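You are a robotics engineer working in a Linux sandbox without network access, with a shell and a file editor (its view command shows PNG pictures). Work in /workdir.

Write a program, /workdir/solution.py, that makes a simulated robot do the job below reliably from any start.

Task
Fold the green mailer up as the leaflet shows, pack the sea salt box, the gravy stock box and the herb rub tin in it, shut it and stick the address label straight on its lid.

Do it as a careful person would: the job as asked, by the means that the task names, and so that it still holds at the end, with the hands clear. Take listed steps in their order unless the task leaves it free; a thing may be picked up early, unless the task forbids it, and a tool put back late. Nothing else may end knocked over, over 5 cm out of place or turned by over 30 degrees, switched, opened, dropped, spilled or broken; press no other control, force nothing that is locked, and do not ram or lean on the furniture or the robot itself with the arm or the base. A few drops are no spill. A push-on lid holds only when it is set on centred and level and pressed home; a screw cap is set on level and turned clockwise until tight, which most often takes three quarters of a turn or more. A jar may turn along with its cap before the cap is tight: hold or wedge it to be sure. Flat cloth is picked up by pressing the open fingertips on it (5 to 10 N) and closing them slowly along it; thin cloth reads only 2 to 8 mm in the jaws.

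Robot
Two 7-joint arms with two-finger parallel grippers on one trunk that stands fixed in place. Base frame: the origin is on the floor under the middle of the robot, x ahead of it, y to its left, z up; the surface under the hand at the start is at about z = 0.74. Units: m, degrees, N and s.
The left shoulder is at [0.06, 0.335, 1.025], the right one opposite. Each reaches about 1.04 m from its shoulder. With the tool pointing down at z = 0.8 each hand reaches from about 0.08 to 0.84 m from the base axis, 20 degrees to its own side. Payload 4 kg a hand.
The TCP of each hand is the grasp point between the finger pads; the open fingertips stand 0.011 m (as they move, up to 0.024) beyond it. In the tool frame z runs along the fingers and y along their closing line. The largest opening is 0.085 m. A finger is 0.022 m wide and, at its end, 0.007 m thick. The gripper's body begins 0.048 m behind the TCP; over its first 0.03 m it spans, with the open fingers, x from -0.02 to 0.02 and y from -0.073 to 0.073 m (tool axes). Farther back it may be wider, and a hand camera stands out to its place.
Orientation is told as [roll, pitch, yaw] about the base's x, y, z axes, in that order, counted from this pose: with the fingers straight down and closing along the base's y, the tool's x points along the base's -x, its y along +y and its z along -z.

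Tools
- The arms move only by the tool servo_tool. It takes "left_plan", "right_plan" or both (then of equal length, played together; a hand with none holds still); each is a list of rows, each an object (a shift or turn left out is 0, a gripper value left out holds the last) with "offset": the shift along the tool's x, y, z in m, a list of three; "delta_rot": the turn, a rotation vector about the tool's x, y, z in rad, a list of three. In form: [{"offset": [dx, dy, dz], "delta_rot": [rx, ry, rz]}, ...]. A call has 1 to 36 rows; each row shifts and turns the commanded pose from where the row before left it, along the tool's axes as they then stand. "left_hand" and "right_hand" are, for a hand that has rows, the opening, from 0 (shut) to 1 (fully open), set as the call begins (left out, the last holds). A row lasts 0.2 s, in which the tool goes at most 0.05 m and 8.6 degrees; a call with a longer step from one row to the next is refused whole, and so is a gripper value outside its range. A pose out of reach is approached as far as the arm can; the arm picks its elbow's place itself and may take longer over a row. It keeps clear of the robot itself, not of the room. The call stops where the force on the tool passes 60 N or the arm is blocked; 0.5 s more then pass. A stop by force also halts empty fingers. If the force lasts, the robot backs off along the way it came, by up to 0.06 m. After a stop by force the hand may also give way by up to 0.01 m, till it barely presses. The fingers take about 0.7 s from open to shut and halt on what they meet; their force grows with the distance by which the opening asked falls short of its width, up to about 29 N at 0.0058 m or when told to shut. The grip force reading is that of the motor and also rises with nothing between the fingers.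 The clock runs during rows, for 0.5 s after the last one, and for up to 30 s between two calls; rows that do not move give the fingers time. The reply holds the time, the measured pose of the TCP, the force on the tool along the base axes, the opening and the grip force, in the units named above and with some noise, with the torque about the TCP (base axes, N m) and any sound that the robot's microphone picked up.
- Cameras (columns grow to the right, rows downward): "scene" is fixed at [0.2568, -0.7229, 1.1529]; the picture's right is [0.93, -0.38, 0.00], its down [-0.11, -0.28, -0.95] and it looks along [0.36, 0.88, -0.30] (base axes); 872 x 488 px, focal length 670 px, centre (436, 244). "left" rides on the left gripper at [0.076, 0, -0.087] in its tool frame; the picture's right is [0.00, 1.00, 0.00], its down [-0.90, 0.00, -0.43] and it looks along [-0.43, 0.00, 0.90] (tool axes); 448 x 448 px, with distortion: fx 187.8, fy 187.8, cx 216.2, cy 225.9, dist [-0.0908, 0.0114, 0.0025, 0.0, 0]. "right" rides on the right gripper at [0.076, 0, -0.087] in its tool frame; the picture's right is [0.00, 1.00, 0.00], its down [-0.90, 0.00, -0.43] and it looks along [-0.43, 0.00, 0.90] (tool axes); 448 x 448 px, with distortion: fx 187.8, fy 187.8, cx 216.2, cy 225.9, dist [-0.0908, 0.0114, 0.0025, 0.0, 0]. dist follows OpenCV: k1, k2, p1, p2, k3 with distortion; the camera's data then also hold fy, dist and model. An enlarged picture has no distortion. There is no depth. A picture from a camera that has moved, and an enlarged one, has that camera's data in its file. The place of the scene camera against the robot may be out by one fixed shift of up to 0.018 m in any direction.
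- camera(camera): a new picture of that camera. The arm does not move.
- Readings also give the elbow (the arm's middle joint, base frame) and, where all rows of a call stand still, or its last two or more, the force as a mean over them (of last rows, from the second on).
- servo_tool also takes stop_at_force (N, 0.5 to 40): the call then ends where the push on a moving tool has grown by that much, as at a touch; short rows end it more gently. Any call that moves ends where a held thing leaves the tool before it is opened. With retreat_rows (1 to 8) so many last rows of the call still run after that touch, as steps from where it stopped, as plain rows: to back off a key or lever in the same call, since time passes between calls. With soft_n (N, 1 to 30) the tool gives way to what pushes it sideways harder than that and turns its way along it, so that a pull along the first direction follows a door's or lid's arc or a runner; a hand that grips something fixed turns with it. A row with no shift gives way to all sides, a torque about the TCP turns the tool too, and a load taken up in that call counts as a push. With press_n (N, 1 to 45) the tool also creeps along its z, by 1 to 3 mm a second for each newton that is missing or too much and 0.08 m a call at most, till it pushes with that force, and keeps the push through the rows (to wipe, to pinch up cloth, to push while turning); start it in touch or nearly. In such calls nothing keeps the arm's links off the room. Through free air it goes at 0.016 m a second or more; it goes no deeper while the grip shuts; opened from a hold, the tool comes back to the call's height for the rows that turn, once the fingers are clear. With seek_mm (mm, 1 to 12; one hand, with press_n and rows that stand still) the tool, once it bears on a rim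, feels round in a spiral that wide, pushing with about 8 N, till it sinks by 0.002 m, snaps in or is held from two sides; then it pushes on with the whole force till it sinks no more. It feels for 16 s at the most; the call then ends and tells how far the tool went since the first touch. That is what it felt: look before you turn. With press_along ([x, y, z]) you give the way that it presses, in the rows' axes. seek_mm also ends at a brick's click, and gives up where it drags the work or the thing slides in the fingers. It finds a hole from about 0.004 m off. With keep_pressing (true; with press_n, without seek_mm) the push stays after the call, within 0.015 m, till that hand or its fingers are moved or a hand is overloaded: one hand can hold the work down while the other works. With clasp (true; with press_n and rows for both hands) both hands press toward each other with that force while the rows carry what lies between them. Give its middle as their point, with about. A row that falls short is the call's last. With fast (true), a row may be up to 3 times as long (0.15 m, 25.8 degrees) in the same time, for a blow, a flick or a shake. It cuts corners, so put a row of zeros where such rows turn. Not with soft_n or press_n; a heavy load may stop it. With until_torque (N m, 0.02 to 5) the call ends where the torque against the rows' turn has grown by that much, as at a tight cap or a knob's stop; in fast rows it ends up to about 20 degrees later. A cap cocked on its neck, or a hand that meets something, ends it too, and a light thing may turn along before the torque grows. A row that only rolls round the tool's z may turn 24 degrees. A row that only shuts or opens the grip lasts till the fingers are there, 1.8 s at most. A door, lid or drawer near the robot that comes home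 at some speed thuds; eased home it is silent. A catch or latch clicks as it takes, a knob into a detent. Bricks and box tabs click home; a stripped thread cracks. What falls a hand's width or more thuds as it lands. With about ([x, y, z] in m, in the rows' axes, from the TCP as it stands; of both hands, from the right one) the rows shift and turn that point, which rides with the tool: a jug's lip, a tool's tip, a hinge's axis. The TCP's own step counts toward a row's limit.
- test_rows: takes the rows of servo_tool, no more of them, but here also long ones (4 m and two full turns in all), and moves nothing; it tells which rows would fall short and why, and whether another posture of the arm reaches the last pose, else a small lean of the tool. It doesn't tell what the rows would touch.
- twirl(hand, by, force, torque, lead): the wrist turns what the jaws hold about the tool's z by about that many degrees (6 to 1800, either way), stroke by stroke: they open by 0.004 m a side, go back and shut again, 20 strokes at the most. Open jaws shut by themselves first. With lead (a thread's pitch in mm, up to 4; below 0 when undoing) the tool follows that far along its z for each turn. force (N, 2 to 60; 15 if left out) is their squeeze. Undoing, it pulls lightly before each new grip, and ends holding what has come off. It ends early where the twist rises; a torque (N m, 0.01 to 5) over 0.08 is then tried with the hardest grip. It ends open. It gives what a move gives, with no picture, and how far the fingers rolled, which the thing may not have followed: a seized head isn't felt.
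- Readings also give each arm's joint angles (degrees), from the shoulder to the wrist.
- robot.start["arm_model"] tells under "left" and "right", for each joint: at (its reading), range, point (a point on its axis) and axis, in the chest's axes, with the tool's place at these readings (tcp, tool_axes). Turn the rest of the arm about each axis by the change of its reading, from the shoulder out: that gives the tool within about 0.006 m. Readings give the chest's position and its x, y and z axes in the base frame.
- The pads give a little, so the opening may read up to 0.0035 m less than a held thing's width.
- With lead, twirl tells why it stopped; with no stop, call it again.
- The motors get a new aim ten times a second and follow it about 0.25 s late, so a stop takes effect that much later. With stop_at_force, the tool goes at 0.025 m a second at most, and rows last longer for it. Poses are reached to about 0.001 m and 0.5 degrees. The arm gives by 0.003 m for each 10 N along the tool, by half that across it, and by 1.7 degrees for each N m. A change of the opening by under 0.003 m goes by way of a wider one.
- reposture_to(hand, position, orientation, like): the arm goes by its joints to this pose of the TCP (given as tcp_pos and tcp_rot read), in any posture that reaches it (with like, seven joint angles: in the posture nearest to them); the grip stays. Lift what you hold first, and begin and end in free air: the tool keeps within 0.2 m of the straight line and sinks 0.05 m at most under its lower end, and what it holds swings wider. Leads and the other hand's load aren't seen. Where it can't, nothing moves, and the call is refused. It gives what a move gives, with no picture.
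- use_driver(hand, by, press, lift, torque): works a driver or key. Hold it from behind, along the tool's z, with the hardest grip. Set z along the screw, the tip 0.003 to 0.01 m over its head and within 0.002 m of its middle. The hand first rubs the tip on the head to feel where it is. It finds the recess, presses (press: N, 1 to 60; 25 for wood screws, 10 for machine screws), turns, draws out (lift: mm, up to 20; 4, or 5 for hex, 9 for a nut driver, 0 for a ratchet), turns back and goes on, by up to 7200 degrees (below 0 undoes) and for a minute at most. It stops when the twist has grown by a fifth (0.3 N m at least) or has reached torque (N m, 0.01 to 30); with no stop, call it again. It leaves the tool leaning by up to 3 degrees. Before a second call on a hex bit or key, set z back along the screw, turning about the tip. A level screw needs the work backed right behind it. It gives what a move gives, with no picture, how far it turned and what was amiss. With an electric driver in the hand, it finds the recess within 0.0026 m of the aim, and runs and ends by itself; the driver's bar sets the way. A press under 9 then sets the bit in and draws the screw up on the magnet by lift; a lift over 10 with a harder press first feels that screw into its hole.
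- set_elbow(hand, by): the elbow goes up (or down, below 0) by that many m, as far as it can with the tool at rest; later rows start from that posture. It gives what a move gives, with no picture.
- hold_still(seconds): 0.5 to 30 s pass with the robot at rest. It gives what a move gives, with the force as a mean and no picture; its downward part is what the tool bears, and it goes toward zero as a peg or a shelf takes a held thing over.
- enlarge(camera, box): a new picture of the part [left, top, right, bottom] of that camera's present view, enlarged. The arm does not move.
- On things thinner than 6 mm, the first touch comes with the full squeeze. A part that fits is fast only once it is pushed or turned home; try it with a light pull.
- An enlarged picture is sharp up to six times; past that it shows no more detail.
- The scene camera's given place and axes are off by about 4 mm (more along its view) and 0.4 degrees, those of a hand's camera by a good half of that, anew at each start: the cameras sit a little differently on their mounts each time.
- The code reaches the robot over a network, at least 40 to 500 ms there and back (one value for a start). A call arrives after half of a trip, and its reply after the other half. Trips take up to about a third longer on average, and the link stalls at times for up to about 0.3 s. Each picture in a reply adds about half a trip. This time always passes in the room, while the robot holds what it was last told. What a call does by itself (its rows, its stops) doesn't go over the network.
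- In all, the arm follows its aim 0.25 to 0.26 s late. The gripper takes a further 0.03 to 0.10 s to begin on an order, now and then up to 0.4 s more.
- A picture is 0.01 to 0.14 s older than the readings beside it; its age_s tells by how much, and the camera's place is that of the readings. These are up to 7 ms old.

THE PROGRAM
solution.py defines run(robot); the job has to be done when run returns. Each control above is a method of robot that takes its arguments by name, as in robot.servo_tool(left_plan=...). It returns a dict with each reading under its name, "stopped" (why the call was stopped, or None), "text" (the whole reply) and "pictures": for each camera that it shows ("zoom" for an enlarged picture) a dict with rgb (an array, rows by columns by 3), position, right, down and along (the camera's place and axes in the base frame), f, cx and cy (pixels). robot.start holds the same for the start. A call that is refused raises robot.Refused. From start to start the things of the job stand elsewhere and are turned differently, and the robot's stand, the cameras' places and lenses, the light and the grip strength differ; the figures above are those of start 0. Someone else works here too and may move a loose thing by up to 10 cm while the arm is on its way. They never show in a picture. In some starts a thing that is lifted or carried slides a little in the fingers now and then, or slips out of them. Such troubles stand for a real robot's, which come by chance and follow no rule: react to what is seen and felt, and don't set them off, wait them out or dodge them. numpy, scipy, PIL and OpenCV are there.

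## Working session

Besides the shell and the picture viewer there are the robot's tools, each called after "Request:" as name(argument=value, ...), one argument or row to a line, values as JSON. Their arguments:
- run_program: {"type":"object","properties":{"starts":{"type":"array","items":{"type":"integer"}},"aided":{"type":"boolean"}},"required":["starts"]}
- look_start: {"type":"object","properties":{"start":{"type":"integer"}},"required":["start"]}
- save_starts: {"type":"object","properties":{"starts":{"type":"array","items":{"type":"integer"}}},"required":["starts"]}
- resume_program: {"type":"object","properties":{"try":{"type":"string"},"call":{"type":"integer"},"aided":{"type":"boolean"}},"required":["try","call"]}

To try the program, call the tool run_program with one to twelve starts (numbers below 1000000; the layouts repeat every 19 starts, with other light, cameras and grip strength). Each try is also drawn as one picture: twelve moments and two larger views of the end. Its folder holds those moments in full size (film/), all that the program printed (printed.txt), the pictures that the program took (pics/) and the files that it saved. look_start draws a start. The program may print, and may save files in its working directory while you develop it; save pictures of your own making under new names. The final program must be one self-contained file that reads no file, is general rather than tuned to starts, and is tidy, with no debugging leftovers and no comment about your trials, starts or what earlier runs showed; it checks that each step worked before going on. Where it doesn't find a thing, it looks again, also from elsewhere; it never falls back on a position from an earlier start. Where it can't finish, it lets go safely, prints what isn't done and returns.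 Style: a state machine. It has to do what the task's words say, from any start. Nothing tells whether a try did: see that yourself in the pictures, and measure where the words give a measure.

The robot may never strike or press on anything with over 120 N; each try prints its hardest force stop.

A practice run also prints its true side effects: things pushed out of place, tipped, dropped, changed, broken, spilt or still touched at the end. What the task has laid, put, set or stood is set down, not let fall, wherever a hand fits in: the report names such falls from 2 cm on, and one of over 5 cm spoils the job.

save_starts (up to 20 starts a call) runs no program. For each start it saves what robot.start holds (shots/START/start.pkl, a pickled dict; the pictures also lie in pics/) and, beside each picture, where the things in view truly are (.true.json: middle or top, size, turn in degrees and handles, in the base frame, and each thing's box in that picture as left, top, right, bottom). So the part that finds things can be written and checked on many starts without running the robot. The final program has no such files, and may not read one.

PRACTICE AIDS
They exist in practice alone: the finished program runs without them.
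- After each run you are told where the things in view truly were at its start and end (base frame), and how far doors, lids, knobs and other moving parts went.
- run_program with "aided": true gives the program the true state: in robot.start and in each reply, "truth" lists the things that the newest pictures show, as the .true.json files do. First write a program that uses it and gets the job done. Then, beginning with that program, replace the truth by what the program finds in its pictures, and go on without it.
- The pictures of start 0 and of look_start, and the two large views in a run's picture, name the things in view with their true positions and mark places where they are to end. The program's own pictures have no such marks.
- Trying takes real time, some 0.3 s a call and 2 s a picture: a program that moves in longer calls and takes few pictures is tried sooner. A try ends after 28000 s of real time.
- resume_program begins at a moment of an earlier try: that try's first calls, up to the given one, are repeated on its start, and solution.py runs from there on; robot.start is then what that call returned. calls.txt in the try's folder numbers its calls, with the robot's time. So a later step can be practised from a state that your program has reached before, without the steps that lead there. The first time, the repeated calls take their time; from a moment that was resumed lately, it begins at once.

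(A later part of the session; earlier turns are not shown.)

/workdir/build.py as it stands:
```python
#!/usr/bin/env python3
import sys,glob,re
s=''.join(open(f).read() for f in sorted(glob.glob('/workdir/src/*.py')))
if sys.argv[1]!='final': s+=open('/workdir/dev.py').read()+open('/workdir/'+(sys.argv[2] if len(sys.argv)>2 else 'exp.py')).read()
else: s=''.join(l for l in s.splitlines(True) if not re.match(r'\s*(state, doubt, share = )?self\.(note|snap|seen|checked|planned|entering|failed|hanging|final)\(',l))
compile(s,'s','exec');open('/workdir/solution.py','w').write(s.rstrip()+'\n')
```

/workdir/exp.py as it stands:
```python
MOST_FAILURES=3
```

```bash
cd /workdir && cat src/g_move.py src/l_job.py
```

```text
# ---------------------------------------------------------------------------- making room

GRIP_HEIGHT = 0.008
CLASP_V, EAR_END = 0.09, 0.1502
WORK_Y, WORK_YAW = 0.05, -90


def patch(u0, u1, v0, v1):
    return np.array([(u, v, 0) for u in sweep(u0, u1, 0.02) for v in sweep(v0, v1, 0.02)])


# Where the hands come down on the table, and where they pass low over it, while they fold.
FINGER_ROOM = np.vstack([patch(-0.29, 0.29, -0.07, 0.07), patch(-0.21, 0.21, -0.14, 0.33)])
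HAND_ROOM = np.vstack([patch(-0.3, 0.3, -0.16, 0.18), patch(-0.24, 0.24, 0.18, 0.3)])
OUTLINE = MAILER.marks[MAILER.cut][::3]
CLASP_POINTS = np.array([(side * (EAR_END + 0.02), CLASP_V, 0) for side in (-1, 1)])

# The direction of the hand's camera, and how far the wrist leans toward it.
Grasp = namedtuple("Grasp", "camera lean")


def heading(direction):
    return np.degrees(np.arctan2(direction[1], direction[0]))


class Mover(Watcher):
    """Takes the goods in the left hand and slides the mailer with both."""

    def travel(self, aims, height, grips=None):
        """Up to a clear height, across, and down to each hand's aim."""
        paths = {}
        for hand, aim in aims.items():
            now = self.arms.aim(hand, aim.tip)
            top = self.z + height
            paths[hand] = [now._replace(point=vec(*now.point[:2], max(top, now.point[2]))),
                           aim._replace(point=vec(*aim.point[:2], max(top, aim.point[2]))), aim]
        if grips:
            self.arms.move({hand: path[:1] for hand, path in paths.items()},
                           {hand: self.arms.opening(hand) + 0.003 for hand in paths})
            paths = {hand: path[1:] for hand, path in paths.items()}
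        self.arms.move(paths, grips)
        for hand in aims:
            self.arms.settle(hand)

    def change_posture(self, hand, posture):
        """High up on its own side of the mailer, bring an arm into the upright or the level posture."""
        arms, side = self.arms, SIDE[hand]
        now = arms.aim(hand, fingertips())
        u, v, w = self.box.to_local(now.point)
        with suppress(OutOfReach):
            arms.go(hand, now._replace(point=self.box.to_base((side * max(0.22, side * u), v, max(w, 0.13)))),
                    now._replace(point=self.box.to_base((side * 0.22, 0.03, 0.31))))
        camera = TO_BACK if (hand, posture) == ("right", LEVEL) else TO_LEFT
        aim = self.box.aim((side * 0.2, 0.03, 0.31), camera, (side * 80 * (posture == LEVEL), 0))
        try:
            arms.reposture(hand, aim, posture)
        except self.robot.Refused:
            arms.reposture(hand, self.box.aim((side * 0.32, 0.03, 0.33), TO_BACK), UPRIGHT)
            arms.reposture(hand, aim, posture)

    def stand_aside(self):
        """Give the left hand the room over the middle of the table."""
        if self.arms.tip("right")[1] > -0.2:
            self.travel({"right": BASE.aim((0.5, -0.28, self.z + 0.25), 0)}, 0.25)

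    def feel_table(self):
        """Touch the middle of the flat card to learn the table's height."""
        arms = self.arms
        self.stand_aside()
        self.travel({"left": BASE.aim(self.box.to_base((0, 0.06, 0.025)), 90)}, 0.15, {"left": 0.0})
        if not arms.shift("left", vec(0, 0, -0.045), step=0.003, stop_at_force=3):
            raise Trouble("the table is not where it seems to be")
        arms.stay("left", 2)
        self.z = arms.tip("left")[2] - CARD
        arms.shift("left", vec(0, 0, 0.02), step=0.012)
        if self.locate() > 0.02:
            raise Trouble("the mailer has moved")

    @staticmethod
    def grasp_aim(good, place, grasp, w):
        frame = Frame(*place.origin, grasp.camera - TO_FRONT)
        return frame.aim((0, -good.hold_at, w), TO_FRONT, (0, -grasp.lean), fingertips(good.width))

    def grasp_for(self, good, leans):
        """A grasp within the arm's reach with the first of these leans that allows one, or None."""
        place = self.places[good.name]
        toward = heading(SHOULDER["left"] - place.origin) % 360
        cameras = [min(toward, 165), 90] if good.length == good.width else [place.yaw, place.yaw + 180]
        cameras = sorted((c for c in cameras if abs(wrap(c - 45)) < 145), key=lambda c: abs(wrap(c - 100)))
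        for tolerance in (1, 8):
            for grasp in (Grasp(camera, lean) for lean in leans for camera in cameras):
                aim = self.grasp_aim(good, place, grasp, GRIP_HEIGHT)
                if np.linalg.norm(within_reach("left", aim).lean - aim.lean) < tolerance:
                    return grasp
        return None

    def packing_leans(self, good):
        return range(good.lean, 17, 2)

    def seek(self, good):
        """Look for a good all over the table."""
        for views in self.overlook():
            place = self.find_good(good, views, self.work_area())
            if place:
                self.places[good.name] = place
                return self.stand_aside()
        raise Trouble(f"the {good.name} is not to be seen")

    def pick(self, good, leans):
        """Take a good from the table; tells the grasp, or None if no such grasp reaches it."""
        arms = self.arms
        opening = min(FULL_OPENING, good.width + 0.028)
        for height in (0.11, 0.045, 0.045, 0.045, 0.045):
            grasp, place = self.grasp_for(good, leans), self.places[good.name]
            if not grasp:
                return None
            self.travel({"left": self.grasp_aim(good, place, grasp, height)}, height, {"left": opening})
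            seen = self.find_good(good, self.look(("left", "scene"), place), self.near(place))
            self.seen(good, seen)
            if not seen:
                self.seek(good)
                continue
            self.places[good.name] = seen
            if height < 0.1 and np.linalg.norm(seen.origin - place.origin) < 0.006:
                break
        else:
            raise Trouble(f"the {good.name} is not where it was seen")
        if good.length != good.width:
            grasp = grasp._replace(camera=grasp.camera + wrap(seen.yaw - grasp.camera, 180))
        arms.go("left", self.grasp_aim(good, seen, grasp, 0.028), step=0.015)
        if arms.go("left", self.grasp_aim(good, seen, grasp, GRIP_HEIGHT), step=0.004, stop_at_force=5):
            raise Trouble(f"a finger came down on the {good.name}")
        arms.stay("left", 3, grip=0.0)
        self.note("gripped", ["left"])
        if abs(arms.opening("left") - good.width) > 0.006:
            raise Trouble(f"the {good.name} is not in the hand")
        arms.load = good
        arms.go("left", self.grasp_aim(good, seen, grasp, 0.035), step=0.02)
        return grasp

    def set_down(self, good, aim_at):
        """Lower the good till it bears on something, and let go."""
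        arms = self.arms
        arms.settle("left")
        arms.go("left", aim_at(GRIP_HEIGHT - 0.0015), step=0.004, stop_at_force=6)
        self.note("down", ["left"])
        arms.load = None
        arms.stay("left", 3, grip=good.width + 0.007)
        arms.go("left", aim_at(max(0.04, arms.tip("left")[2] - self.z + 0.02)), step=0.015)

    def park(self, good, keep_out):
        """Move a good to a bare place that is easy to reach and clear of the given points."""
        grasp = self.pick(good, sorted(range(-45, 46, 5), key=abs))
        if not grasp:
            raise Trouble(f"the {good.name} is out of reach")
        chart, start = self.table.chart, self.places[good.name]
        places = chart.places()
        room = [self.table.room(self.feeder()) - 0.01, self.table.inward(places), self.distance_to_points(keep_out)]
        room += [chart.distance_from(place.origin) - 0.05 for name, place in self.places.items() if name != good.name]
        reach = chart.distance_from(SHOULDER["left"])
        worth = np.minimum(np.min(room, 0), 0.06) - 0.03 * chart.distance_from(start.origin) - np.abs(reach - np.clip(reach, 0.34, 0.62))
        worth[(places[..., 1] < 0.1) | (places[..., 1] > 0.58)] = -1
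        goal = Frame(*places[np.unravel_index(worth.argmax(), worth.shape)], self.z, 120)
        aim_at = partial(self.grasp_aim, good, goal, grasp._replace(camera=goal.yaw))
        self.arms.go("left", aim_at(0.035))
        self.set_down(good, aim_at)
        self.places[good.name] = goal

    def distance_to_points(self, points):
        chart = self.table.chart
        marked = np.zeros(chart.shape, bool)
        marked[tuple(chart.index_of(points[:, :2]).T)] = True
        return chart.distance_to(marked)

    def work_place(self):
        """Where to fold: the lid away, the front wall over the table's edge, room for the hands."""
        table = self.table
        room, frames = table.room(self.feeder()), []
        for y in np.arange(-0.06, 0.181, 0.005):
            edge = np.polyval(table.edge, y)
            frames.append(Frame(np.clip(0.44, edge + 0.075, edge + 0.11), y, self.z, WORK_YAW))

        def cost(frame):
            crowding = np.maximum(0, 0.01 - table.chart.read(room, frame.to_base(HAND_ROOM)))
            goods = frame.to_local([place.origin for place in self.places.values()])
            in_the_way = np.linalg.norm(goods[:, None] - FINGER_ROOM, axis=2).min(1) < 0.045
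            return 2 * crowding.sum() + 0.03 * in_the_way.sum() + abs(frame.origin[1] - WORK_Y)

        return min(frames, key=cost)

    def route_to(self, goal):
        """Frames along which the flat mailer slides to the goal, as clear of other things as can be."""
        table, pivot = self.table, vec(0, CLASP_V, 0)
        ends = np.array([frame.to_base(pivot)[:2] for frame in (self.box, goal)])
        grid = Chart(0.01, ends.min(0) - 0.16, np.ptp(ends, axis=0) + 0.32)
        yaws = sweep(self.box.yaw, self.box.yaw + wrap(goal.yaw - self.box.yaw), 5)
        room = table.room(self.feeder())
        from_goods = self.distance_to_points(np.array([place.origin for place in self.places.values()]))
        cost = []
        for yaw in yaws:
            outline, tips = (grid.places()[:, :, None] + ((points - pivot) @ turn_z(yaw).T)[:, :2] for points in (OUTLINE, CLASP_POINTS))
            far = np.linalg.norm(tips[:, :, ::1 if sin(yaw) < 0 else -1] - [SHOULDER[hand][:2] for hand in HANDS], axis=3)
            wants = ((0.025 - table.chart.read(room, outline), 20), (0.06 - table.chart.read(room, tips), 20),
                     (0.05 - table.chart.read(from_goods, outline), 1), (0.03 - table.inward(tips), 20), (far - 0.7, 5))
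            cost.append(1 + sum(weight * (100 * np.maximum(lack, 0).max(2)) ** 2 for lack, weight in wants))
        cells = cheapest_path(np.array(cost), (0, *grid.index_of(ends[0])), (-1, *grid.index_of(ends[1])))
        path = np.column_stack([grid.place_of(cells[:, 1:]), yaws[cells[:, 0]]])
        path = np.vstack([[(*ends[0], yaws[0])] * 3, path[1:-1], [(*ends[1], yaws[-1])] * 3])
        path = (path[:-2] + path[1:-1] + path[2:]) / 3
        return [Frame(*vec(x, y, self.z) - turn_z(yaw) @ pivot, yaw) for x, y, yaw in path]

    def slide(self, frames, half, v, w):
        """Clasp the mailer between the fingertips at u = ±half and slide it through the frames.

        It ends early where the hands have to change sides, or if the mailer is not at the first frame.
        """
        arms = self.arms
        way = -np.sign(sin(frames[0].yaw + np.clip(frames[-1].yaw - frames[0].yaw, -10, 10)))
        frames = frames[:1] + list(takewhile(lambda frame: way * sin(frame.yaw) < 0.02, frames[1:]))
        camera = TO_RIGHT if cos(frames[len(frames) // 2].yaw) > 0.4 else TO_LEFT

        def at(frame, gap, up=0.0):
            """One behind the other, the hands lean apart so that the arms keep clear."""
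            lean = 14 * cos(frame.yaw) ** 2
            return {hand: frame.aim((way * side * (half + PAD_HALF_WIDTH + gap), v, w + up + PAD_THICKNESS * sin(lean)),
                                    camera, (0, -side * np.sign(cos(frame.yaw)) * lean)) for hand, side in SIDE.items()}

        def move(*stations, step):
            arms.move({hand: [aims[hand] for aims in stations] for hand in HANDS}, step=step)

        self.travel(at(frames[0], 0.01, 0.035), 0.13, dict.fromkeys(HANDS, 0.0))
        if self.locate() > 0.008:
            return
        move(at(self.box, 0.01, 0.005), step=0.015)
        for hand in HANDS:
            arms.settle(hand)
        move(at(self.box, 0.007), at(self.box, -0.0025), step=0.004)
        self.note("clasped")
        move(*[at(frame, -0.0025) for frame in frames[1:]], step=0.016)
        self.box = frames[-1]
        self.note("slid")
        move(at(self.box, 0.006), at(self.box, 0.01, 0.04), step=0.015)


# ---------------------------------------------------------------------------- the job

MOST_FAILURES = 3


class Job(Labeller):
    """The state machine: a state's step leads on to the next state or, if it fails, to another try."""

    def __init__(self, robot):
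        super().__init__(robot)
        self.states = {
            "find the things": self.survey,
            "slide the blank to the table's edge": self.place_blank,
            "crease the back wall": self.crease_back,
            "crease the front wall": self.crease_front,
            "stand the front wall up": partial(self.stand_wall, "front"),
            "stand the back wall up": partial(self.stand_wall, "back"),
            "fold the right ears in": partial(self.fold_ears, "right"),
            "fold the left ears in": partial(self.fold_ears, "left"),
            "raise the left side": partial(self.raise_side, "left"),
            "lock the left side": partial(self.lock_side, "left"),
            "raise the right side": partial(self.raise_side, "right"),
            "lock the right side": partial(self.lock_side, "right"),
            **{f"pack the {good.name}": partial(self.pack, good) for good in GOODS},
            "fold the lid's flaps": self.fold_flaps,
            "shut the lid": self.shut_lid,
            "bring the mailer within reach of the label": self.ready_box,
            "peel the label": self.peel_label,
            "lay the label on the lid": self.lay_label,
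            "press the label down": self.press_label,
        }

    def find_all(self, views, first_time):
        """Find every thing, the mailer still flat; tells whether all were there."""
        self.box = self.find_blank(views, calibrate=first_time)
        if not self.box:
            return False
        if first_time:
            blank = MAILER.outlines(state_of(self.box, self.folds.values()))
            self.table = Table([view for view in views if view.camera in HANDS], self.z, blank)
        self.places = {good.name: self.find_good(good, views, self.work_area()) for good in GOODS}
        self.label = self.find_label(views, self.work_area())
        if not (self.label and all(self.places.values())):
            return False
        self.table.forget(self.label.to_base((0, 0.03, 0)), 0.14)
        for place in self.places.values():
            self.table.forget(place.origin, 0.062)
        return True

    def survey(self):
        at_start = [View(camera, self.robot.start["pictures"][camera], self.mounts[camera]) for camera in HANDS if not self.failures]
        for hand in HANDS:
            self.arms.reposture(hand, VANTAGES[0][hand], UPRIGHT)
        for views in islice(self.overlook(), 1, None):
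            if self.find_all(at_start + views, True):
                self.feel_table()
                self.box = self.find_blank(at_start + views, calibrate=True) or self.box
                return
        raise Trouble("not all things are to be seen")

    def place_blank(self):
        for attempt in range(7):
            if (attempt or self.failures) and not any(self.find_all(views, False) for views in self.overlook(1)):
                raise Trouble("not all things are to be seen")
            goal = self.work_place()
            off = self.box.origin - goal.origin
            there = abs(off[0]) < 0.006 and abs(off[1]) < 0.012 and abs(wrap(self.box.yaw - goal.yaw)) < 2.5
            route = [self.box] if there else self.route_to(goal)
            swept = [frame.to_base(np.vstack([OUTLINE, CLASP_POINTS])) for frame in route]
            keep_out = np.vstack(swept + [route[-1].to_base(FINGER_ROOM)])
            self.planned(goal, route)
            for good in GOODS:
                if np.linalg.norm((keep_out - self.places[good.name].origin)[:, :2], axis=1).min() < (0.038 if there else 0.045):
                    self.stand_aside()
                    self.park(good, keep_out)
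            if there:
                return
            self.slide(route, EAR_END, CLASP_V, 0.0003)
        raise Trouble("the blank does not go where it is wanted")

    def draw_back(self, hand):
        """Open a hand a little, draw it back the way it points and take it out to its side."""
        arms, side = self.arms, SIDE[hand]
        if arms.tip(hand)[2] < self.z + 0.27:
            arms.stay(hand, 3, grip=min(arms.opening(hand) + 0.015, FULL_OPENING))
            with suppress(OutOfReach):
                arms.shift(hand, -0.07 * arms.pose(hand)[1][:, 2], step=0.015)
                arms.rise([hand], self.z + 0.13)
        if abs(wrap(self.box.yaw - WORK_YAW)) < 45:
            self.change_posture(hand, UPRIGHT)
            arms.go(hand, self.box.aim((side * 0.28, -0.02, 0.15), TO_FRONT - 30))
        else:
            with suppress(OutOfReach):
                arms.shift(hand, vec(0, -side * 0.15, 0.05))

    def let_go(self):
        """Set down the good that is carried and take the hands clear; the label stays in the hand."""
        arms = self.arms
        if arms.load:
            arms.load = None
            arms.shift("left", vec(0, 0, self.z - arms.tip("left")[2]), step=0.005, stop_at_force=3)
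        # The hand that holds the mailer down is the last to leave.
        for hand in sorted(HANDS, key=lambda hand: arms.force(hand)[2]):
            if hand == "right" and self.label_held:
                arms.rise([hand], self.z + 0.17)
            elif self.box:
                self.draw_back(hand)

    def recover(self, state, giving_up):
        """Get the hands clear after a failure; tells in which state to go on."""
        names = list(self.states)
        try:
            self.let_go()
            if giving_up and self.label_held:
                self.return_label()
                self.let_go()
            if names.index(state) > 1:
                self.locate()
        except (Trouble, self.robot.Refused) as trouble:
            print(f"After letting go: {trouble}.")
        go_back = state == "peel the label" or state == "crease the back wall" and self.folds["back"] < 4
        return names[names.index(state) - go_back]

    def run(self):
        names, failures = list(self.states), Counter()
        successor = dict(zip(names, names[1:]))
        state = names[0]
        while state:
            self.failures = failures[state]
            try:
                self.entering(state)
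                self.states[state]()
                state = successor.get(state)
            except (Trouble, self.robot.Refused) as trouble:
                print(f"Could not {state}: {trouble}.")
                self.failed(trouble)
                failures[state] += 1
                if failures[state] == MOST_FAILURES:
                    self.recover(state, giving_up=True)
                    print("Not done: " + "; ".join(names[names.index(state):]) + ".")
                    return
                state = self.recover(state, giving_up=False)
        print("The mailer is folded, packed, shut and labelled.")


def run(robot):
    Job(robot).run()
```

```bash
cd /workdir && ./build.py dev && python3 dry.py 7 2>&1 | tail -30; python3 dry.py 1 2>&1 | tail -30; grep -E 'TROUBLE|BAD|!' runs/067_*/log.txt | cut -c1-220 | head -60
```

```text
The mailer is folded, packed, shut and labelled.
== find the things #0 t0 real0 == slide the blank to the table's edge #18 t17 real2   plan z0.7400 at [536,72] 154.1 goal [433,60] 33   plan z0.7400 at [530,94] 178.3 goal [433,60] 22   plan z0.7400 at [433,60] 270.0 goal [433,60] 1 == crease the back wall #56 t73 real3 == crease the front wall #71 t104 real3 == stand the front wall up #82 t127 real3 == stand the back wall up #93 t150 real3 == fold the right ears in #106 t187 real3 == fold the left ears in #121 t216 real3 == raise the left side #137 t259 real3 == lock the left side #150 t293 real3 == raise the right side #167 t323 real3 == lock the right side #184 t374 real3 == pack the sea salt box #201 t408 real3 == pack the herb rub tin #232 t459 real4 == pack the gravy stock box #261 t502 real4 == fold the lid's flaps #286 t534 real4 == shut the lid #322 t599 real4 == bring the mailer within reach of the label #346 t648 real4 ==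 peel the label #373 t686 real6 == lay the label on the lid #387 t702 real6 == press the label down #410 t732 real7  65 [0.4334 0.06   0.74  ]
The mailer is folded, packed, shut and labelled.
== find the things #0 t0 real0 == slide the blank to the table's edge #18 t17 real2   plan z0.7400 at [569,26] -121.8 goal [497,50] 18   plan z0.7400 at [497,50] -90.0 goal [497,50] 1 == crease the back wall #45 t54 real2 == crease the front wall #60 t86 real3 == stand the front wall up #71 t109 real3 == stand the back wall up #82 t132 real3 == fold the right ears in #95 t168 real3 == fold the left ears in #110 t197 real3 == raise the left side #126 t240 real3 == lock the left side #139 t275 real3 == raise the right side #156 t305 real3 == lock the right side #173 t355 real3 == pack the sea salt box #190 t390 real3 == pack the herb rub tin #221 t446 real3 == pack the gravy stock box #251 t493 real4 == fold the lid's flaps #276 t527 real4 == shut the lid #312 t593 real4 == bring the mailer within reach of the label #336 t642 real4 == peel the label #352 t663 real5 == lay the label on the lid #366 t679 real5 == press the label down #389 t709 real6  40 [0.5468 0.05   0.74  ]
runs/067_start19/log.txt:  loc #96 s0.73 n1 e[1,0],0.3 moved[0,-2] B92/? lfe-26/-20 lbe-15/-37! rbe-36/-37
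runs/067_start19/log.txt:  loc #108 s0.80 n1 e[1,-1],0.4 moved[0,-1] F76/? B80/? lbe-19/-37! rfe87/89 rbe85/86
runs/067_start19/log.txt:  loc #155 s0.78 n1 e[0,1],0.1 moved[1,0] B91/91 li13/25!
runs/067_start20/log.txt:  loc #183 s0.76 n1 e[1,0],0.2 moved[-2,-1] lo50/? lt39/51! li12/22!
runs/067_start20/log.txt:TROUBLE the right hand could not reach its aim
runs/067_start20/log.txt:TROUBLE the right hand could not reach its aim
runs/067_start20/log.txt:TROUBLE the right hand could not reach its aim
runs/067_start25/log.txt:  loc #408 s0.61 n1 e[0,0],0.6 moved[2,0] T77/88!
runs/067_start25/log.txt:  loc #417 s0.78 n1 e[0,2],0.2 moved[0,0] T73/88!
runs/067_start25/log.txt:  loc #475 s0.77 n1 e[0,1],0.2 moved[-1,0] T73/88!
runs/067_start26/log.txt:TROUBLE the left hand could not reach its aim
runs/067_start26/log.txt:TROUBLE the left hand could not reach its aim
runs/067_start26/log.txt:TROUBLE the left hand could not reach its aim
runs/067_start27/log.txt:TROUBLE the card's edge could not be caught
runs/067_start27/log.txt:  loc #204 s0.66 n1 e[0,1],-0.4 moved[0,0] lfe82/89 lo49/? lt47/44 li17/30!
runs/067_start29/log.txt:TROUBLE the sea salt box slipped out of the hand
runs/067_start29/log.txt:  loc #407 s0.83 n1 e[0,-1],0.1 moved[-1,-1] B89/91 L88/91 T83/88 lw90/89 lt81/92! li98/88 rw90/89 rt81/87 ri98/92
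runs/067_start29/log.txt:  loc #412 s0.81 n1 e[0,0],0.1 moved[-1,0] T82/88 lt81/92! li98/88 rt81/87 ri98/92
runs/067_start29/log.txt:  loc #417 s0.69 n1 e[1,-1],0.0 moved[0,0] T83/88 lt81/92! li98/88 rt81/87 ri98/92
runs/067_start29/log.txt:  loc #426 s0.79 n1 e[2,0],0.0 moved[0,-4] lt81/91! li98/88 rt81/87 ri98/93
runs/067_start29/log.txt:  loc #445 s0.70 n1 e[1,0],-0.6 moved[0,-2] lt81/91! li98/88 rt81/87 ri98/93
runs/067_start31/log.txt:  loc #206 s0.62 n7 e[2,0],0.7 moved[0,-1] ro60/? rt55/50 ri13/24!
runs/067_start31/log.txt:  loc #273 s0.60 n8 e[1,0],0.5 moved[0,-1] rw-10/-0!
runs/067_start31/log.txt:  loc #305 s0.64 n1 e[1,-1],0.4 moved[0,-1] rw-16/-0!
runs/067_start31/log.txt:  loc #322 s0.57 n8 e[1,-2],0.1 moved[0,-1] rw-19/-0!
runs/067_start33/log.txt:TROUBLE the gravy stock box slipped out of the hand
runs/067_start34/log.txt:  loc #194 s0.62 n1 e[0,1],0.8 moved[1,1] ro51/48 rt63/52! ri16/23
```

```bash
cd /workdir && cp -r src bak/src_068 && cat build.py && cat dev.py
```

```text
#!/usr/bin/env python3
import sys,glob,re
s=''.join(open(f).read() for f in sorted(glob.glob('/workdir/src/*.py')))
if sys.argv[1]!='final': s+=open('/workdir/dev.py').read()+open('/workdir/'+(sys.argv[2] if len(sys.argv)>2 else 'exp.py')).read()
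else: s=''.join(l for l in s.splitlines(True) if not re.match(r'\s*(state, doubt, share = )?self\.(note|snap|seen|checked|planned|entering|failed|hanging|final)\(',l))
compile(s,'s','exec');open('/workdir/solution.py','w').write(s.rstrip()+'\n')
# ---- dev shim
import builtins,time,json,pickle,sys,types
T0=time.time();_st=open('locates.pkl','wb')
_m=sys.modules['devpick']=types.ModuleType('devpick')
for _c in (Frame,Table,Chart): _c.__module__='devpick';setattr(_m,_c.__name__,_c)
np.set_printoptions(precision=4,suppress=True,linewidth=220)
_jt=open('joints.txt','w');_log=open('log.txt','w');_tr=open('truth.jsonl','w')
def log(*a): builtins.print(*a,file=_log,flush=True)
SHORT={'back wall':'B','front wall':'F','lid':'L','tuck flap':'T','left back ear':'lbe','left front ear':'lfe','right back ear':'rbe','right front ear':'rfe','left outer wall':'lo','left wall top':'lt','left inner wall':'li','right outer wall':'ro','right wall top':'rt','right inner wall':'ri','left lid wing':'lw','right lid wing':'rw'}
LOOK=False;HIDE=();STOP=None;RESUME=None;CHEAT=False
class Spy:
    def __init__(s,robot): s.r=robot;s.start=robot.start;s.Refused=robot.Refused;s.T={};s.fresh=set();s.n=0;s.tag='';s.see(robot.start);s.sc=(robot.start.get('pictures') or {}).get('scene')
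    def see(s,r):
        if r.get('truth'): s.fresh=set();_tr.write(json.dumps([s.n,s.tag,r['truth']],default=lambda a:np.asarray(a).tolist())+'\n');_tr.flush()
        for t in r.get('truth') or []:
            n=t['name'].replace('green mailer ','');s.T[n]=t;s.fresh.add(n)
    def __getattr__(s,name):
        def f(**kw):
            r=getattr(s.r,name)(**kw);s.n+=1;s.see(r)
            if name not in('camera','enlarge'): builtins.print(s.n,name[:5],*[str(np.round(r[h+'_joint angles']).astype(int).tolist()).replace(' ','')+f" {r[h+'_elbow'][2]:.2f}" for h in HANDS],s.tag,file=_jt,flush=True)
            if name not in('camera','enlarge'):
                extra=[l for l in r['text'].split('\n') if not l.startswith(('clock','left_','right_','chest','left joints allow','right joints allow','truth')) and 'as much as was asked' not in l]
                if extra: log('   >>',s.n,' | '.join(extra)[:260])
            return r
        return f
TRUE={'back':'back wall','front':'front wall','tuck':'tuck flap','lid':'lid'}
for h in HANDS: TRUE.update({h+' wall':h+' outer wall',h+' top':h+' wall top',h+' inner':h+' inner wall',h+' wing':h+' lid wing',h+' front ear':h+' front ear',h+' back ear':h+' back ear'})
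def mm(x): return str((np.asarray(x)*1e3).round().astype(int).tolist()).replace(' ','')
class Stop(Exception): pass
class Dev(Job):
    def look(s,cameras=CAMERAS,at=None):
        sp=s.robot;got=set();out=[]
        for c in cameras: out+=Job.look(s,(c,),at);got|=sp.fresh
        sp.fresh=got;return out
    def dump(s,tag):
        pickle.dump(dict(tag=tag,n=s.robot.n,reading={k:v for k,v in s.arms.reading.items() if k.startswith(HANDS)},**{k:v for k,v in s.__dict__.items() if k not in('robot','arms','states','table')}),_st);_st.flush()
    def locate(s,views=None,held=False):
        views=views or s.look();s.dump('held' if held else 'locate');return Job.locate(s,views,held)
    def checked(s,state,doubt,share,tries):
        sp=s.robot;m=sp.T.get('green mailer');o=f"  loc #{sp.n} s{share:.2f} n{tries}"
        if not m: log(o,mm(state[:2]),f'{state[3]:.1f}',*[f"{SHORT[TRUE[c]]}{a:.0f}" for c,a in zip(CREASES,state[4:]) if abs(a)>1.5]);return state,doubt,share
        e=state[:2]-m['centre'][:2];ey=wrap(state[3]-m['yaw']);bad=np.linalg.norm(e)>.004 or abs(ey)>2 or share<GOOD_MATCH
        o+=f" e{mm(e)},{ey:.1f}{'' if 'green mailer' in sp.fresh else '~'} moved{mm(s.box.to_local(m['centre'])[:2])}"
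        for k,c in enumerate(CREASES):
            t=sp.T.get(TRUE[c]);f=TRUE[c] in sp.fresh
            if t and f and (abs(t['now']-state[4+k])>5 or c in s.unfolded): o+=f" {SHORT[TRUE[c]]}{state[4+k]:.0f}/{t['now']:.0f}"
            elif c in s.unfolded: o+=f" {SHORT[TRUE[c]]}{state[4+k]:.0f}/?"
            if t and f and abs(t['now']-state[4+k])>10: o+='!'
        if bad and CHEAT and 'green mailer' in sp.fresh: state[:2]=m['centre'][:2];state[3]=m['yaw'];share=1;o+=' FALLBACK'
        log(o+' BAD'*bool(bad));return state,doubt,share
    def seen(s,g,f):
        sp=s.robot;n='address label' if g is LABEL else g.name;t=sp.T.get(n)
        log(f"  saw {n[:5]} #{sp.n}",f and (mm(f.origin),round(f.yaw),'box',mm(s.box.to_local(f.origin)[:2])),t and f and ('e',mm(f.origin[:2]-t['centre'][:2]),round(wrap(f.yaw-t['yaw'],180),1)),t and not f and (t['centre'],n in sp.fresh))
    def hanging(s,state,share,place):
        sp=s.robot;t=sp.T.get('address label');s.dump('hanging')
        log('  hanging',sp.n,mm(place.to_local(state[:3])),(state[3:]-(place.yaw,0,0)).round(1),f's{share:.2f}',t and (mm(place.to_local(t['centre'])),round(t['yaw']-place.yaw),t['tilt']))
    def final(s,state,share,place):
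        t=s.robot.T.get('address label');log('  final label',mm(place.to_local(state[:3])),f'{state[3]-place.yaw:.1f} s{share:.2f}',t and (mm(place.to_local(t['centre'])),round(t['yaw']-place.yaw),t['tilt'],mm(vec(*t['foot_top_z'])-place.origin[2])))
    def planned(s,goal,route): log(f'  plan z{s.z:.4f} at',mm(s.box.origin[:2]),round(s.box.yaw,1),'goal',mm(goal.origin[:2]),len(route))
    skip=()
    def entering(s,state):
        if state in s.skip: return
        s.robot.tag=state;log(f"== {state} #{s.robot.n} t{s.arms.reading['clock']:.0f} real{time.time()-T0:.0f}")
        pickle.dump({k:v for k,v in s.__dict__.items() if k not in('robot','arms','states')}|{'commanded':s.arms.commanded,'yaws':s.arms.yaws,'clicks':s.arms.clicks},open(f'state_{s.robot.n}.pkl','wb'))
        if state==STOP: raise Stop
    def resume(s,run,n,state):
        d=pickle.load(open(f'/workdir/runs/{run}/state_{n}.pkl','rb'));s.arms.commanded=d.pop('commanded');s.arms.yaws=d.pop('yaws',s.arms.yaws);s.arms.clicks=d.pop('clicks',0);s.__dict__.update(d);s.robot.n=n;s.failures=0
        names=list(s.states);s.first=state=[x for x in names if x.startswith(state)][0]
        for x in names[:names.index(state)]: s.states[x]=lambda:None
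        s.skip=names[:names.index(state)]
    def failed(s,t):
        log('TROUBLE',t)
        if s.box: s.note('at',joints=True,look=True);s.snap()
    def note(s,tag,hands=HANDS,joints=False,look=False):
        sp=s.robot;look=look or LOOK
        if look: sp.camera(camera='scene')
        m=sp.T.get('green mailer');out=[f"   {tag} #{sp.n}"]
        for h in hands:
            out.append(f"{h[0]}{mm(s.box.to_local(s.arms.tip(h)))} F{(s.arms.force(h)@s.box.axes).round().astype(int).tolist()} o{s.arms.opening(h)*1e3:.0f}".replace(', ',','))
            if joints: out.append(str(np.round(s.arms.reading[h+'_joint angles']).astype(int).tolist()).replace(' ',''))
        if m and look:
            out.append(f"box{mm(s.box.to_local(m['centre']))} y{m['yaw']-s.box.yaw:.0f} t{m['tilt']}")
            out.append(' '.join(f"{v}{'=' if k in sp.fresh else '~'}{sp.T[k]['now']:.0f}" for k,v in SHORT.items() if k in sp.T and v not in HIDE and abs(sp.T[k]['now'])>1.5))
        log(*out)
    def snap(s,P=(0,0,.06),size=.25):
        sp=s.robot
        if sp.sc is None: sp.sc=sp.camera(camera='scene')['pictures']['scene']
        c=sp.sc;d=s.box.to_base(P)-c['position'];z=d@c['along'];u=c['f']*(d@c['right'])/z+c['cx'];v=c['f']*(d@c['down'])/z+c['cy'];w=size*c['f']/z;h=w*488/872
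        sp.enlarge(camera='scene',box=[int(max(0,u-w)),int(max(0,v-h)),int(min(872,u+w)),int(min(488,v+h))])
def run(robot):
    j=Dev(Spy(robot))
    if RESUME: j.resume(*RESUME)
    try: j.run()
    except Stop: log('stopped')
```

Request:
run_program(
  starts=[45,39,21,23,24,28,30,32,37,46,64,58],
  aided=true,
)

```text
start 45: the program ran to its end; ended at 967 s after 585 calls; force stops 0; side effects: none; picture: runs/068_start45/film.png
truly, at the start (base frame, m): green mailer middle [0.537, 0.071, 0.741], turned 154.0 degrees; sea salt box middle [0.46, 0.409, 0.749], turned 14.0 degrees; green mailer inside top [0.536, 0.067, 0.743], turned 154.0 degrees; gravy stock box middle [0.752, 0.367, 0.748], turned 18.0 degrees; herb rub tin middle [0.598, 0.28, 0.749], turned -122.0 degrees; address label middle [0.526, -0.335, 0.815], turned -71.0 degrees; green mailer left back ear middle [0.605, -0.067, 0.741], turned to 0.0 degrees (shut 90.0, open 0.0); green mailer left lid wing middle [0.557, -0.15, 0.741], turned to 0.0 degrees (shut 90.0, open 0.0); green mailer back wall middle [0.495, -0.015, 0.741], turned to -0.0 degrees (shut 90.0, open 0.0); green mailer lid middle [0.454, -0.1, 0.741], turned to -0.0 degrees (shut 90.0, open 0.0); green mailer left outer wall middle [0.659, 0.012, 0.741], turned to -0.0 degrees (shut 90.0, open 0.0); green mailer tuck flap middle [0.415, -0.181, 0.741], turned to -0.0 degrees (shut 90.0, open 0.0); green mailer left wall top middle [0.695, -0.006, 0.741], turned to 0.0 degrees (shut 90.0, open 0.0); green mailer right lid wing middle [0.352, -0.049, 0.741], turned to 0.0 degrees (shut 90.0, open 0.0); green mailer right back ear middle [0.387, 0.039, 0.741], turned to 0.0 degrees (shut 90.0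, open 0.0); green mailer left inner wall middle [0.73, -0.023, 0.741], turned to 0.0 degrees (shut 90.0, open 0.0)
truly, at the end (base frame, m): green mailer middle [0.431, 0.058, 0.741], turned -76.0 degrees; herb rub tin middle [0.465, 0.016, 0.752], turned -11.0 degrees; address label middle [0.44, 0.03, 0.814], turned -76.0 degrees; green mailer right wall top middle [0.454, -0.035, 0.815], turned to 86.6 degrees (shut 90.0, open 0.0); green mailer left wall top middle [0.408, 0.15, 0.815], turned to 81.6 degrees (shut 90.0, open 0.0); green mailer right lid wing middle [0.454, -0.027, 0.785], turned to 89.2 degrees (shut 90.0, open 0.0); green mailer right outer wall middle [0.455, -0.038, 0.778], turned to 89.6 degrees (shut 90.0, open 0.0); green mailer right inner wall middle [0.453, -0.031, 0.779], turned to 92.8 degrees (shut 90.0, open 0.0); green mailer right back ear middle [0.485, -0.027, 0.776], turned to 89.5 degrees (shut 90.0, open 0.0); green mailer left lid wing middle [0.411, 0.143, 0.785], turned to 89.2 degrees (shut 90.0, open 0.0); green mailer left outer wall middle [0.407, 0.153, 0.778], turned to 89.7 degrees (shut 90.0, open 0.0); green mailer left inner wall middle [0.408, 0.146, 0.78], turned to 97.8 degrees (shut 90.0, open 0.0); green mailer lid middle [0.431, 0.058, 0.812], turned to 91.4 degrees (shut 90.0, open 0.0); label feeder middle [0.56, -0.323, 0.777], turned -72.0 degrees; green mailer back wall middle [0.487, 0.072, 0.778], turned to 90.9 degrees (shut 90.0, open 0.0); green mailer front wall middle [0.373, 0.043, 0.778], turned to 89.2 degrees (shut 90.0, open 0.0)
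truly, parts that move: green mailer left back ear turns from 90 (shut) to 0 (open) degrees: 0 at the start, -76.1 to 155.6 on the way, 89.5 at the end; green mailer left lid wing turns from 90 (shut) to 0 (open) degrees: 0 at the start, -8.2 to 170.7 on the way, 89.2 at the end; green mailer back wall turns from 90 (shut) to 0 (open) degrees: -0 at the start, -0 to 162.3 on the way, 90.9 at the end; green mailer lid turns from 90 (shut) to 0 (open) degrees: -0 at the start, -20.7 to 91.4 on the way, 91.4 at the end; green mailer left outer wall turns from 90 (shut) to 0 (open) degrees: -0 at the start, -0.1 to 90.5 on the way, 89.7 at the end; green mailer tuck flap turns from 90 (shut) to 0 (open) degrees: -0 at the start, -2 to 115 on the way, 88.4 at the end; green mailer left wall top turns from 90 (shut) to 0 (open) degrees: 0 at the start, -0.5 to 98.7 on the way, 81.6 at the end; green mailer right lid wing turns from 90 (shut) to 0 (open) degrees: 0 at the start, 0 to 172 on the way, 89.2 at the end
Could not pack the sea salt box: the sea salt box slipped out of the hand.
Could not pack the herb rub tin: the herb rub tin slipped out of the hand.
Could not shut the lid: the mailer could not be held down.
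The mailer is folded, packed, shut and labelled.

start 39: the program ran to its end; ended at 254 s after 151 calls; force stops 0; side effects: none; picture: runs/068_start39/film.png
truly, at the start (base frame, m): green mailer middle [0.569, 0.026, 0.741], turned -122.0 degrees; sea salt box middle [0.58, 0.273, 0.749], turned 98.0 degrees; green mailer inside top [0.573, 0.024, 0.743], turned -122.0 degrees; gravy stock box middle [0.56, 0.386, 0.748], turned 72.0 degrees; herb rub tin middle [0.879, 0.314, 0.749], turned 19.0 degrees; address label middle [0.599, -0.369, 0.815], turned -56.0 degrees; green mailer right inner wall middle [0.456, -0.156, 0.741], turned to 0.0 degrees (shut 90.0, open 0.0); green mailer right wall top middle [0.477, -0.123, 0.741], turned to 0.0 degrees (shut 90.0, open 0.0); green mailer right back ear middle [0.585, -0.127, 0.741], turned to 0.0 degrees (shut 90.0, open 0.0); green mailer right outer wall middle [0.498, -0.089, 0.741], turned to -0.0 degrees (shut 90.0, open 0.0); label feeder middle [0.63, -0.349, 0.777], turned -56.0 degrees; green mailer right lid wing middle [0.67, -0.171, 0.741], turned to 0.0 degrees (shut 90.0, open 0.0); green mailer right front ear middle [0.425, -0.028, 0.741], turned to -0.0 degrees (shut 90.0, open 0.0); green mailer back wall middle [0.65, -0.025, 0.741], turned to -0.0 degrees (shut 90.0, open 0.0); green mailer left front ear middle [0.553, 0.179, 0.741], turned to -0.0 degrees (shut 90.0, open 0.0); green mailer lid middle [0.73, -0.074, 0.741], turned to -0.0 degrees (shut 90.0, open 0.0)
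truly, at the end (base frame, m): green mailer middle [0.498, 0.05, 0.741], turned -92.0 degrees; sea salt box middle [0.653, 0.323, 0.749], turned 120.0 degrees; green mailer inside top [0.502, 0.05, 0.743], turned -92.0 degrees; gravy stock box middle [0.56, 0.386, 0.748], turned 72.0 degrees; herb rub tin middle [0.879, 0.314, 0.749], turned 19.0 degrees; address label middle [0.599, -0.369, 0.815], turned -56.0 degrees; green mailer right inner wall middle [0.491, -0.164, 0.742], turned to -0.0 degrees (shut 90.0, open 0.0); green mailer left inner wall middle [0.505, 0.264, 0.742], turned to -0.0 degrees (shut 90.0, open 0.0); green mailer right wall top middle [0.492, -0.125, 0.742], turned to -0.0 degrees (shut 90.0, open 0.0); green mailer left wall top middle [0.503, 0.225, 0.742], turned to -0.0 degrees (shut 90.0, open 0.0); green mailer right outer wall middle [0.493, -0.085, 0.742], turned to 0.1 degrees (shut 90.0, open 0.0); green mailer left outer wall middle [0.502, 0.185, 0.742], turned to 0.0 degrees (shut 90.0, open 0.0); label feeder middle [0.63, -0.349, 0.777], turned -56.0 degrees; green mailer right front ear middle [0.4, -0.068, 0.742], turned to 0.2 degrees (shut 90.0, open 0.0); green mailer left front ear middle [0.408, 0.174, 0.742], turned to 0.1 degrees (shut 90.0, open 0.0); green mailer right back ear middle [0.588, -0.074, 0.742], turned to 1.0 degrees (shut 90.0, open 0.0)
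truly, parts that move: green mailer right inner wall turns from 90 (shut) to 0 (open) degrees: 0 at the start, 0 to 0 on the way, -0 at the end; green mailer right wall top turns from 90 (shut) to 0 (open) degrees: 0 at the start, 0 to 0 on the way, -0 at the end; green mailer right back ear turns from 90 (shut) to 0 (open) degrees: 0 at the start, 0 to 1.3 on the way, 1 at the end; green mailer right outer wall turns from 90 (shut) to 0 (open) degrees: -0 at the start, -0 to 0.2 on the way, 0.1 at the end; green mailer right lid wing turns from 90 (shut) to 0 (open) degrees: 0 at the start, 0 to 1.2 on the way, 0 at the end; green mailer right front ear turns from 90 (shut) to 0 (open) degrees: -0 at the start, -0 to 0.2 on the way, 0.2 at the end; green mailer back wall turns from 90 (shut) to 0 (open) degrees: -0 at the start, -0 to -0 on the way, 0 at the end; green mailer left front ear turns from 90 (shut) to 0 (open) degrees: -0 at the start, -0 to 0.1 on the way, 0.1 at the end
Could not crease the back wall: the card is not held down where it should be.
Could not crease the back wall: the card's edge could not be caught.
Could not crease the back wall: the card's edge could not be caught.
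Not done: crease the back wall; crease the front wall; stand the front wall up; stand the back wall up; fold the right ears in; fold the left ears in; raise the left side; lock the left side; raise the right side; lock the right side; pack the sea salt box; pack the herb rub tin; pack the gravy stock box; fold the lid's flaps; shut the lid; bring the mailer within reach of the label; peel the label; lay the label on the lid; press the label down.

start 21: the program ran to its end; ended at 805 s after 475 calls; force stops 0; side effects: none; picture: runs/068_start21/film.png
truly, at the start (base frame, m): green mailer middle [0.391, 0.046, 0.741], turned -69.0 degrees; sea salt box middle [0.394, 0.42, 0.749], turned 15.0 degrees; green mailer inside top [0.394, 0.047, 0.743], turned -69.0 degrees; gravy stock box middle [0.493, 0.38, 0.748], turned 147.0 degrees; herb rub tin middle [0.619, 0.333, 0.749], turned -29.0 degrees; address label middle [0.637, -0.264, 0.815], turned -84.0 degrees; green mailer right front ear middle [0.347, -0.101, 0.741], turned to -0.0 degrees (shut 90.0, open 0.0); green mailer right outer wall middle [0.44, -0.08, 0.741], turned to -0.0 degrees (shut 90.0, open 0.0); green mailer front wall middle [0.302, 0.011, 0.741], turned to -0.0 degrees (shut 90.0, open 0.0); green mailer right wall top middle [0.454, -0.117, 0.741], turned to 0.0 degrees (shut 90.0, open 0.0); green mailer right inner wall middle [0.469, -0.154, 0.741], turned to 0.0 degrees (shut 90.0, open 0.0); green mailer right back ear middle [0.523, -0.033, 0.741], turned to 0.0 degrees (shut 90.0, open 0.0); green mailer back wall middle [0.48, 0.081, 0.741], turned to -0.0 degrees (shut 90.0, open 0.0); green mailer left front ear middle [0.259, 0.125, 0.741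], turned to -0.0 degrees (shut 90.0, open 0.0); green mailer left outer wall middle [0.342, 0.172, 0.741], turned to -0.0 degrees (shut 90.0, open 0.0); green mailer left lid wing middle [0.526, 0.221, 0.741], turned to 0.0 degrees (shut 90.0, open 0.0)
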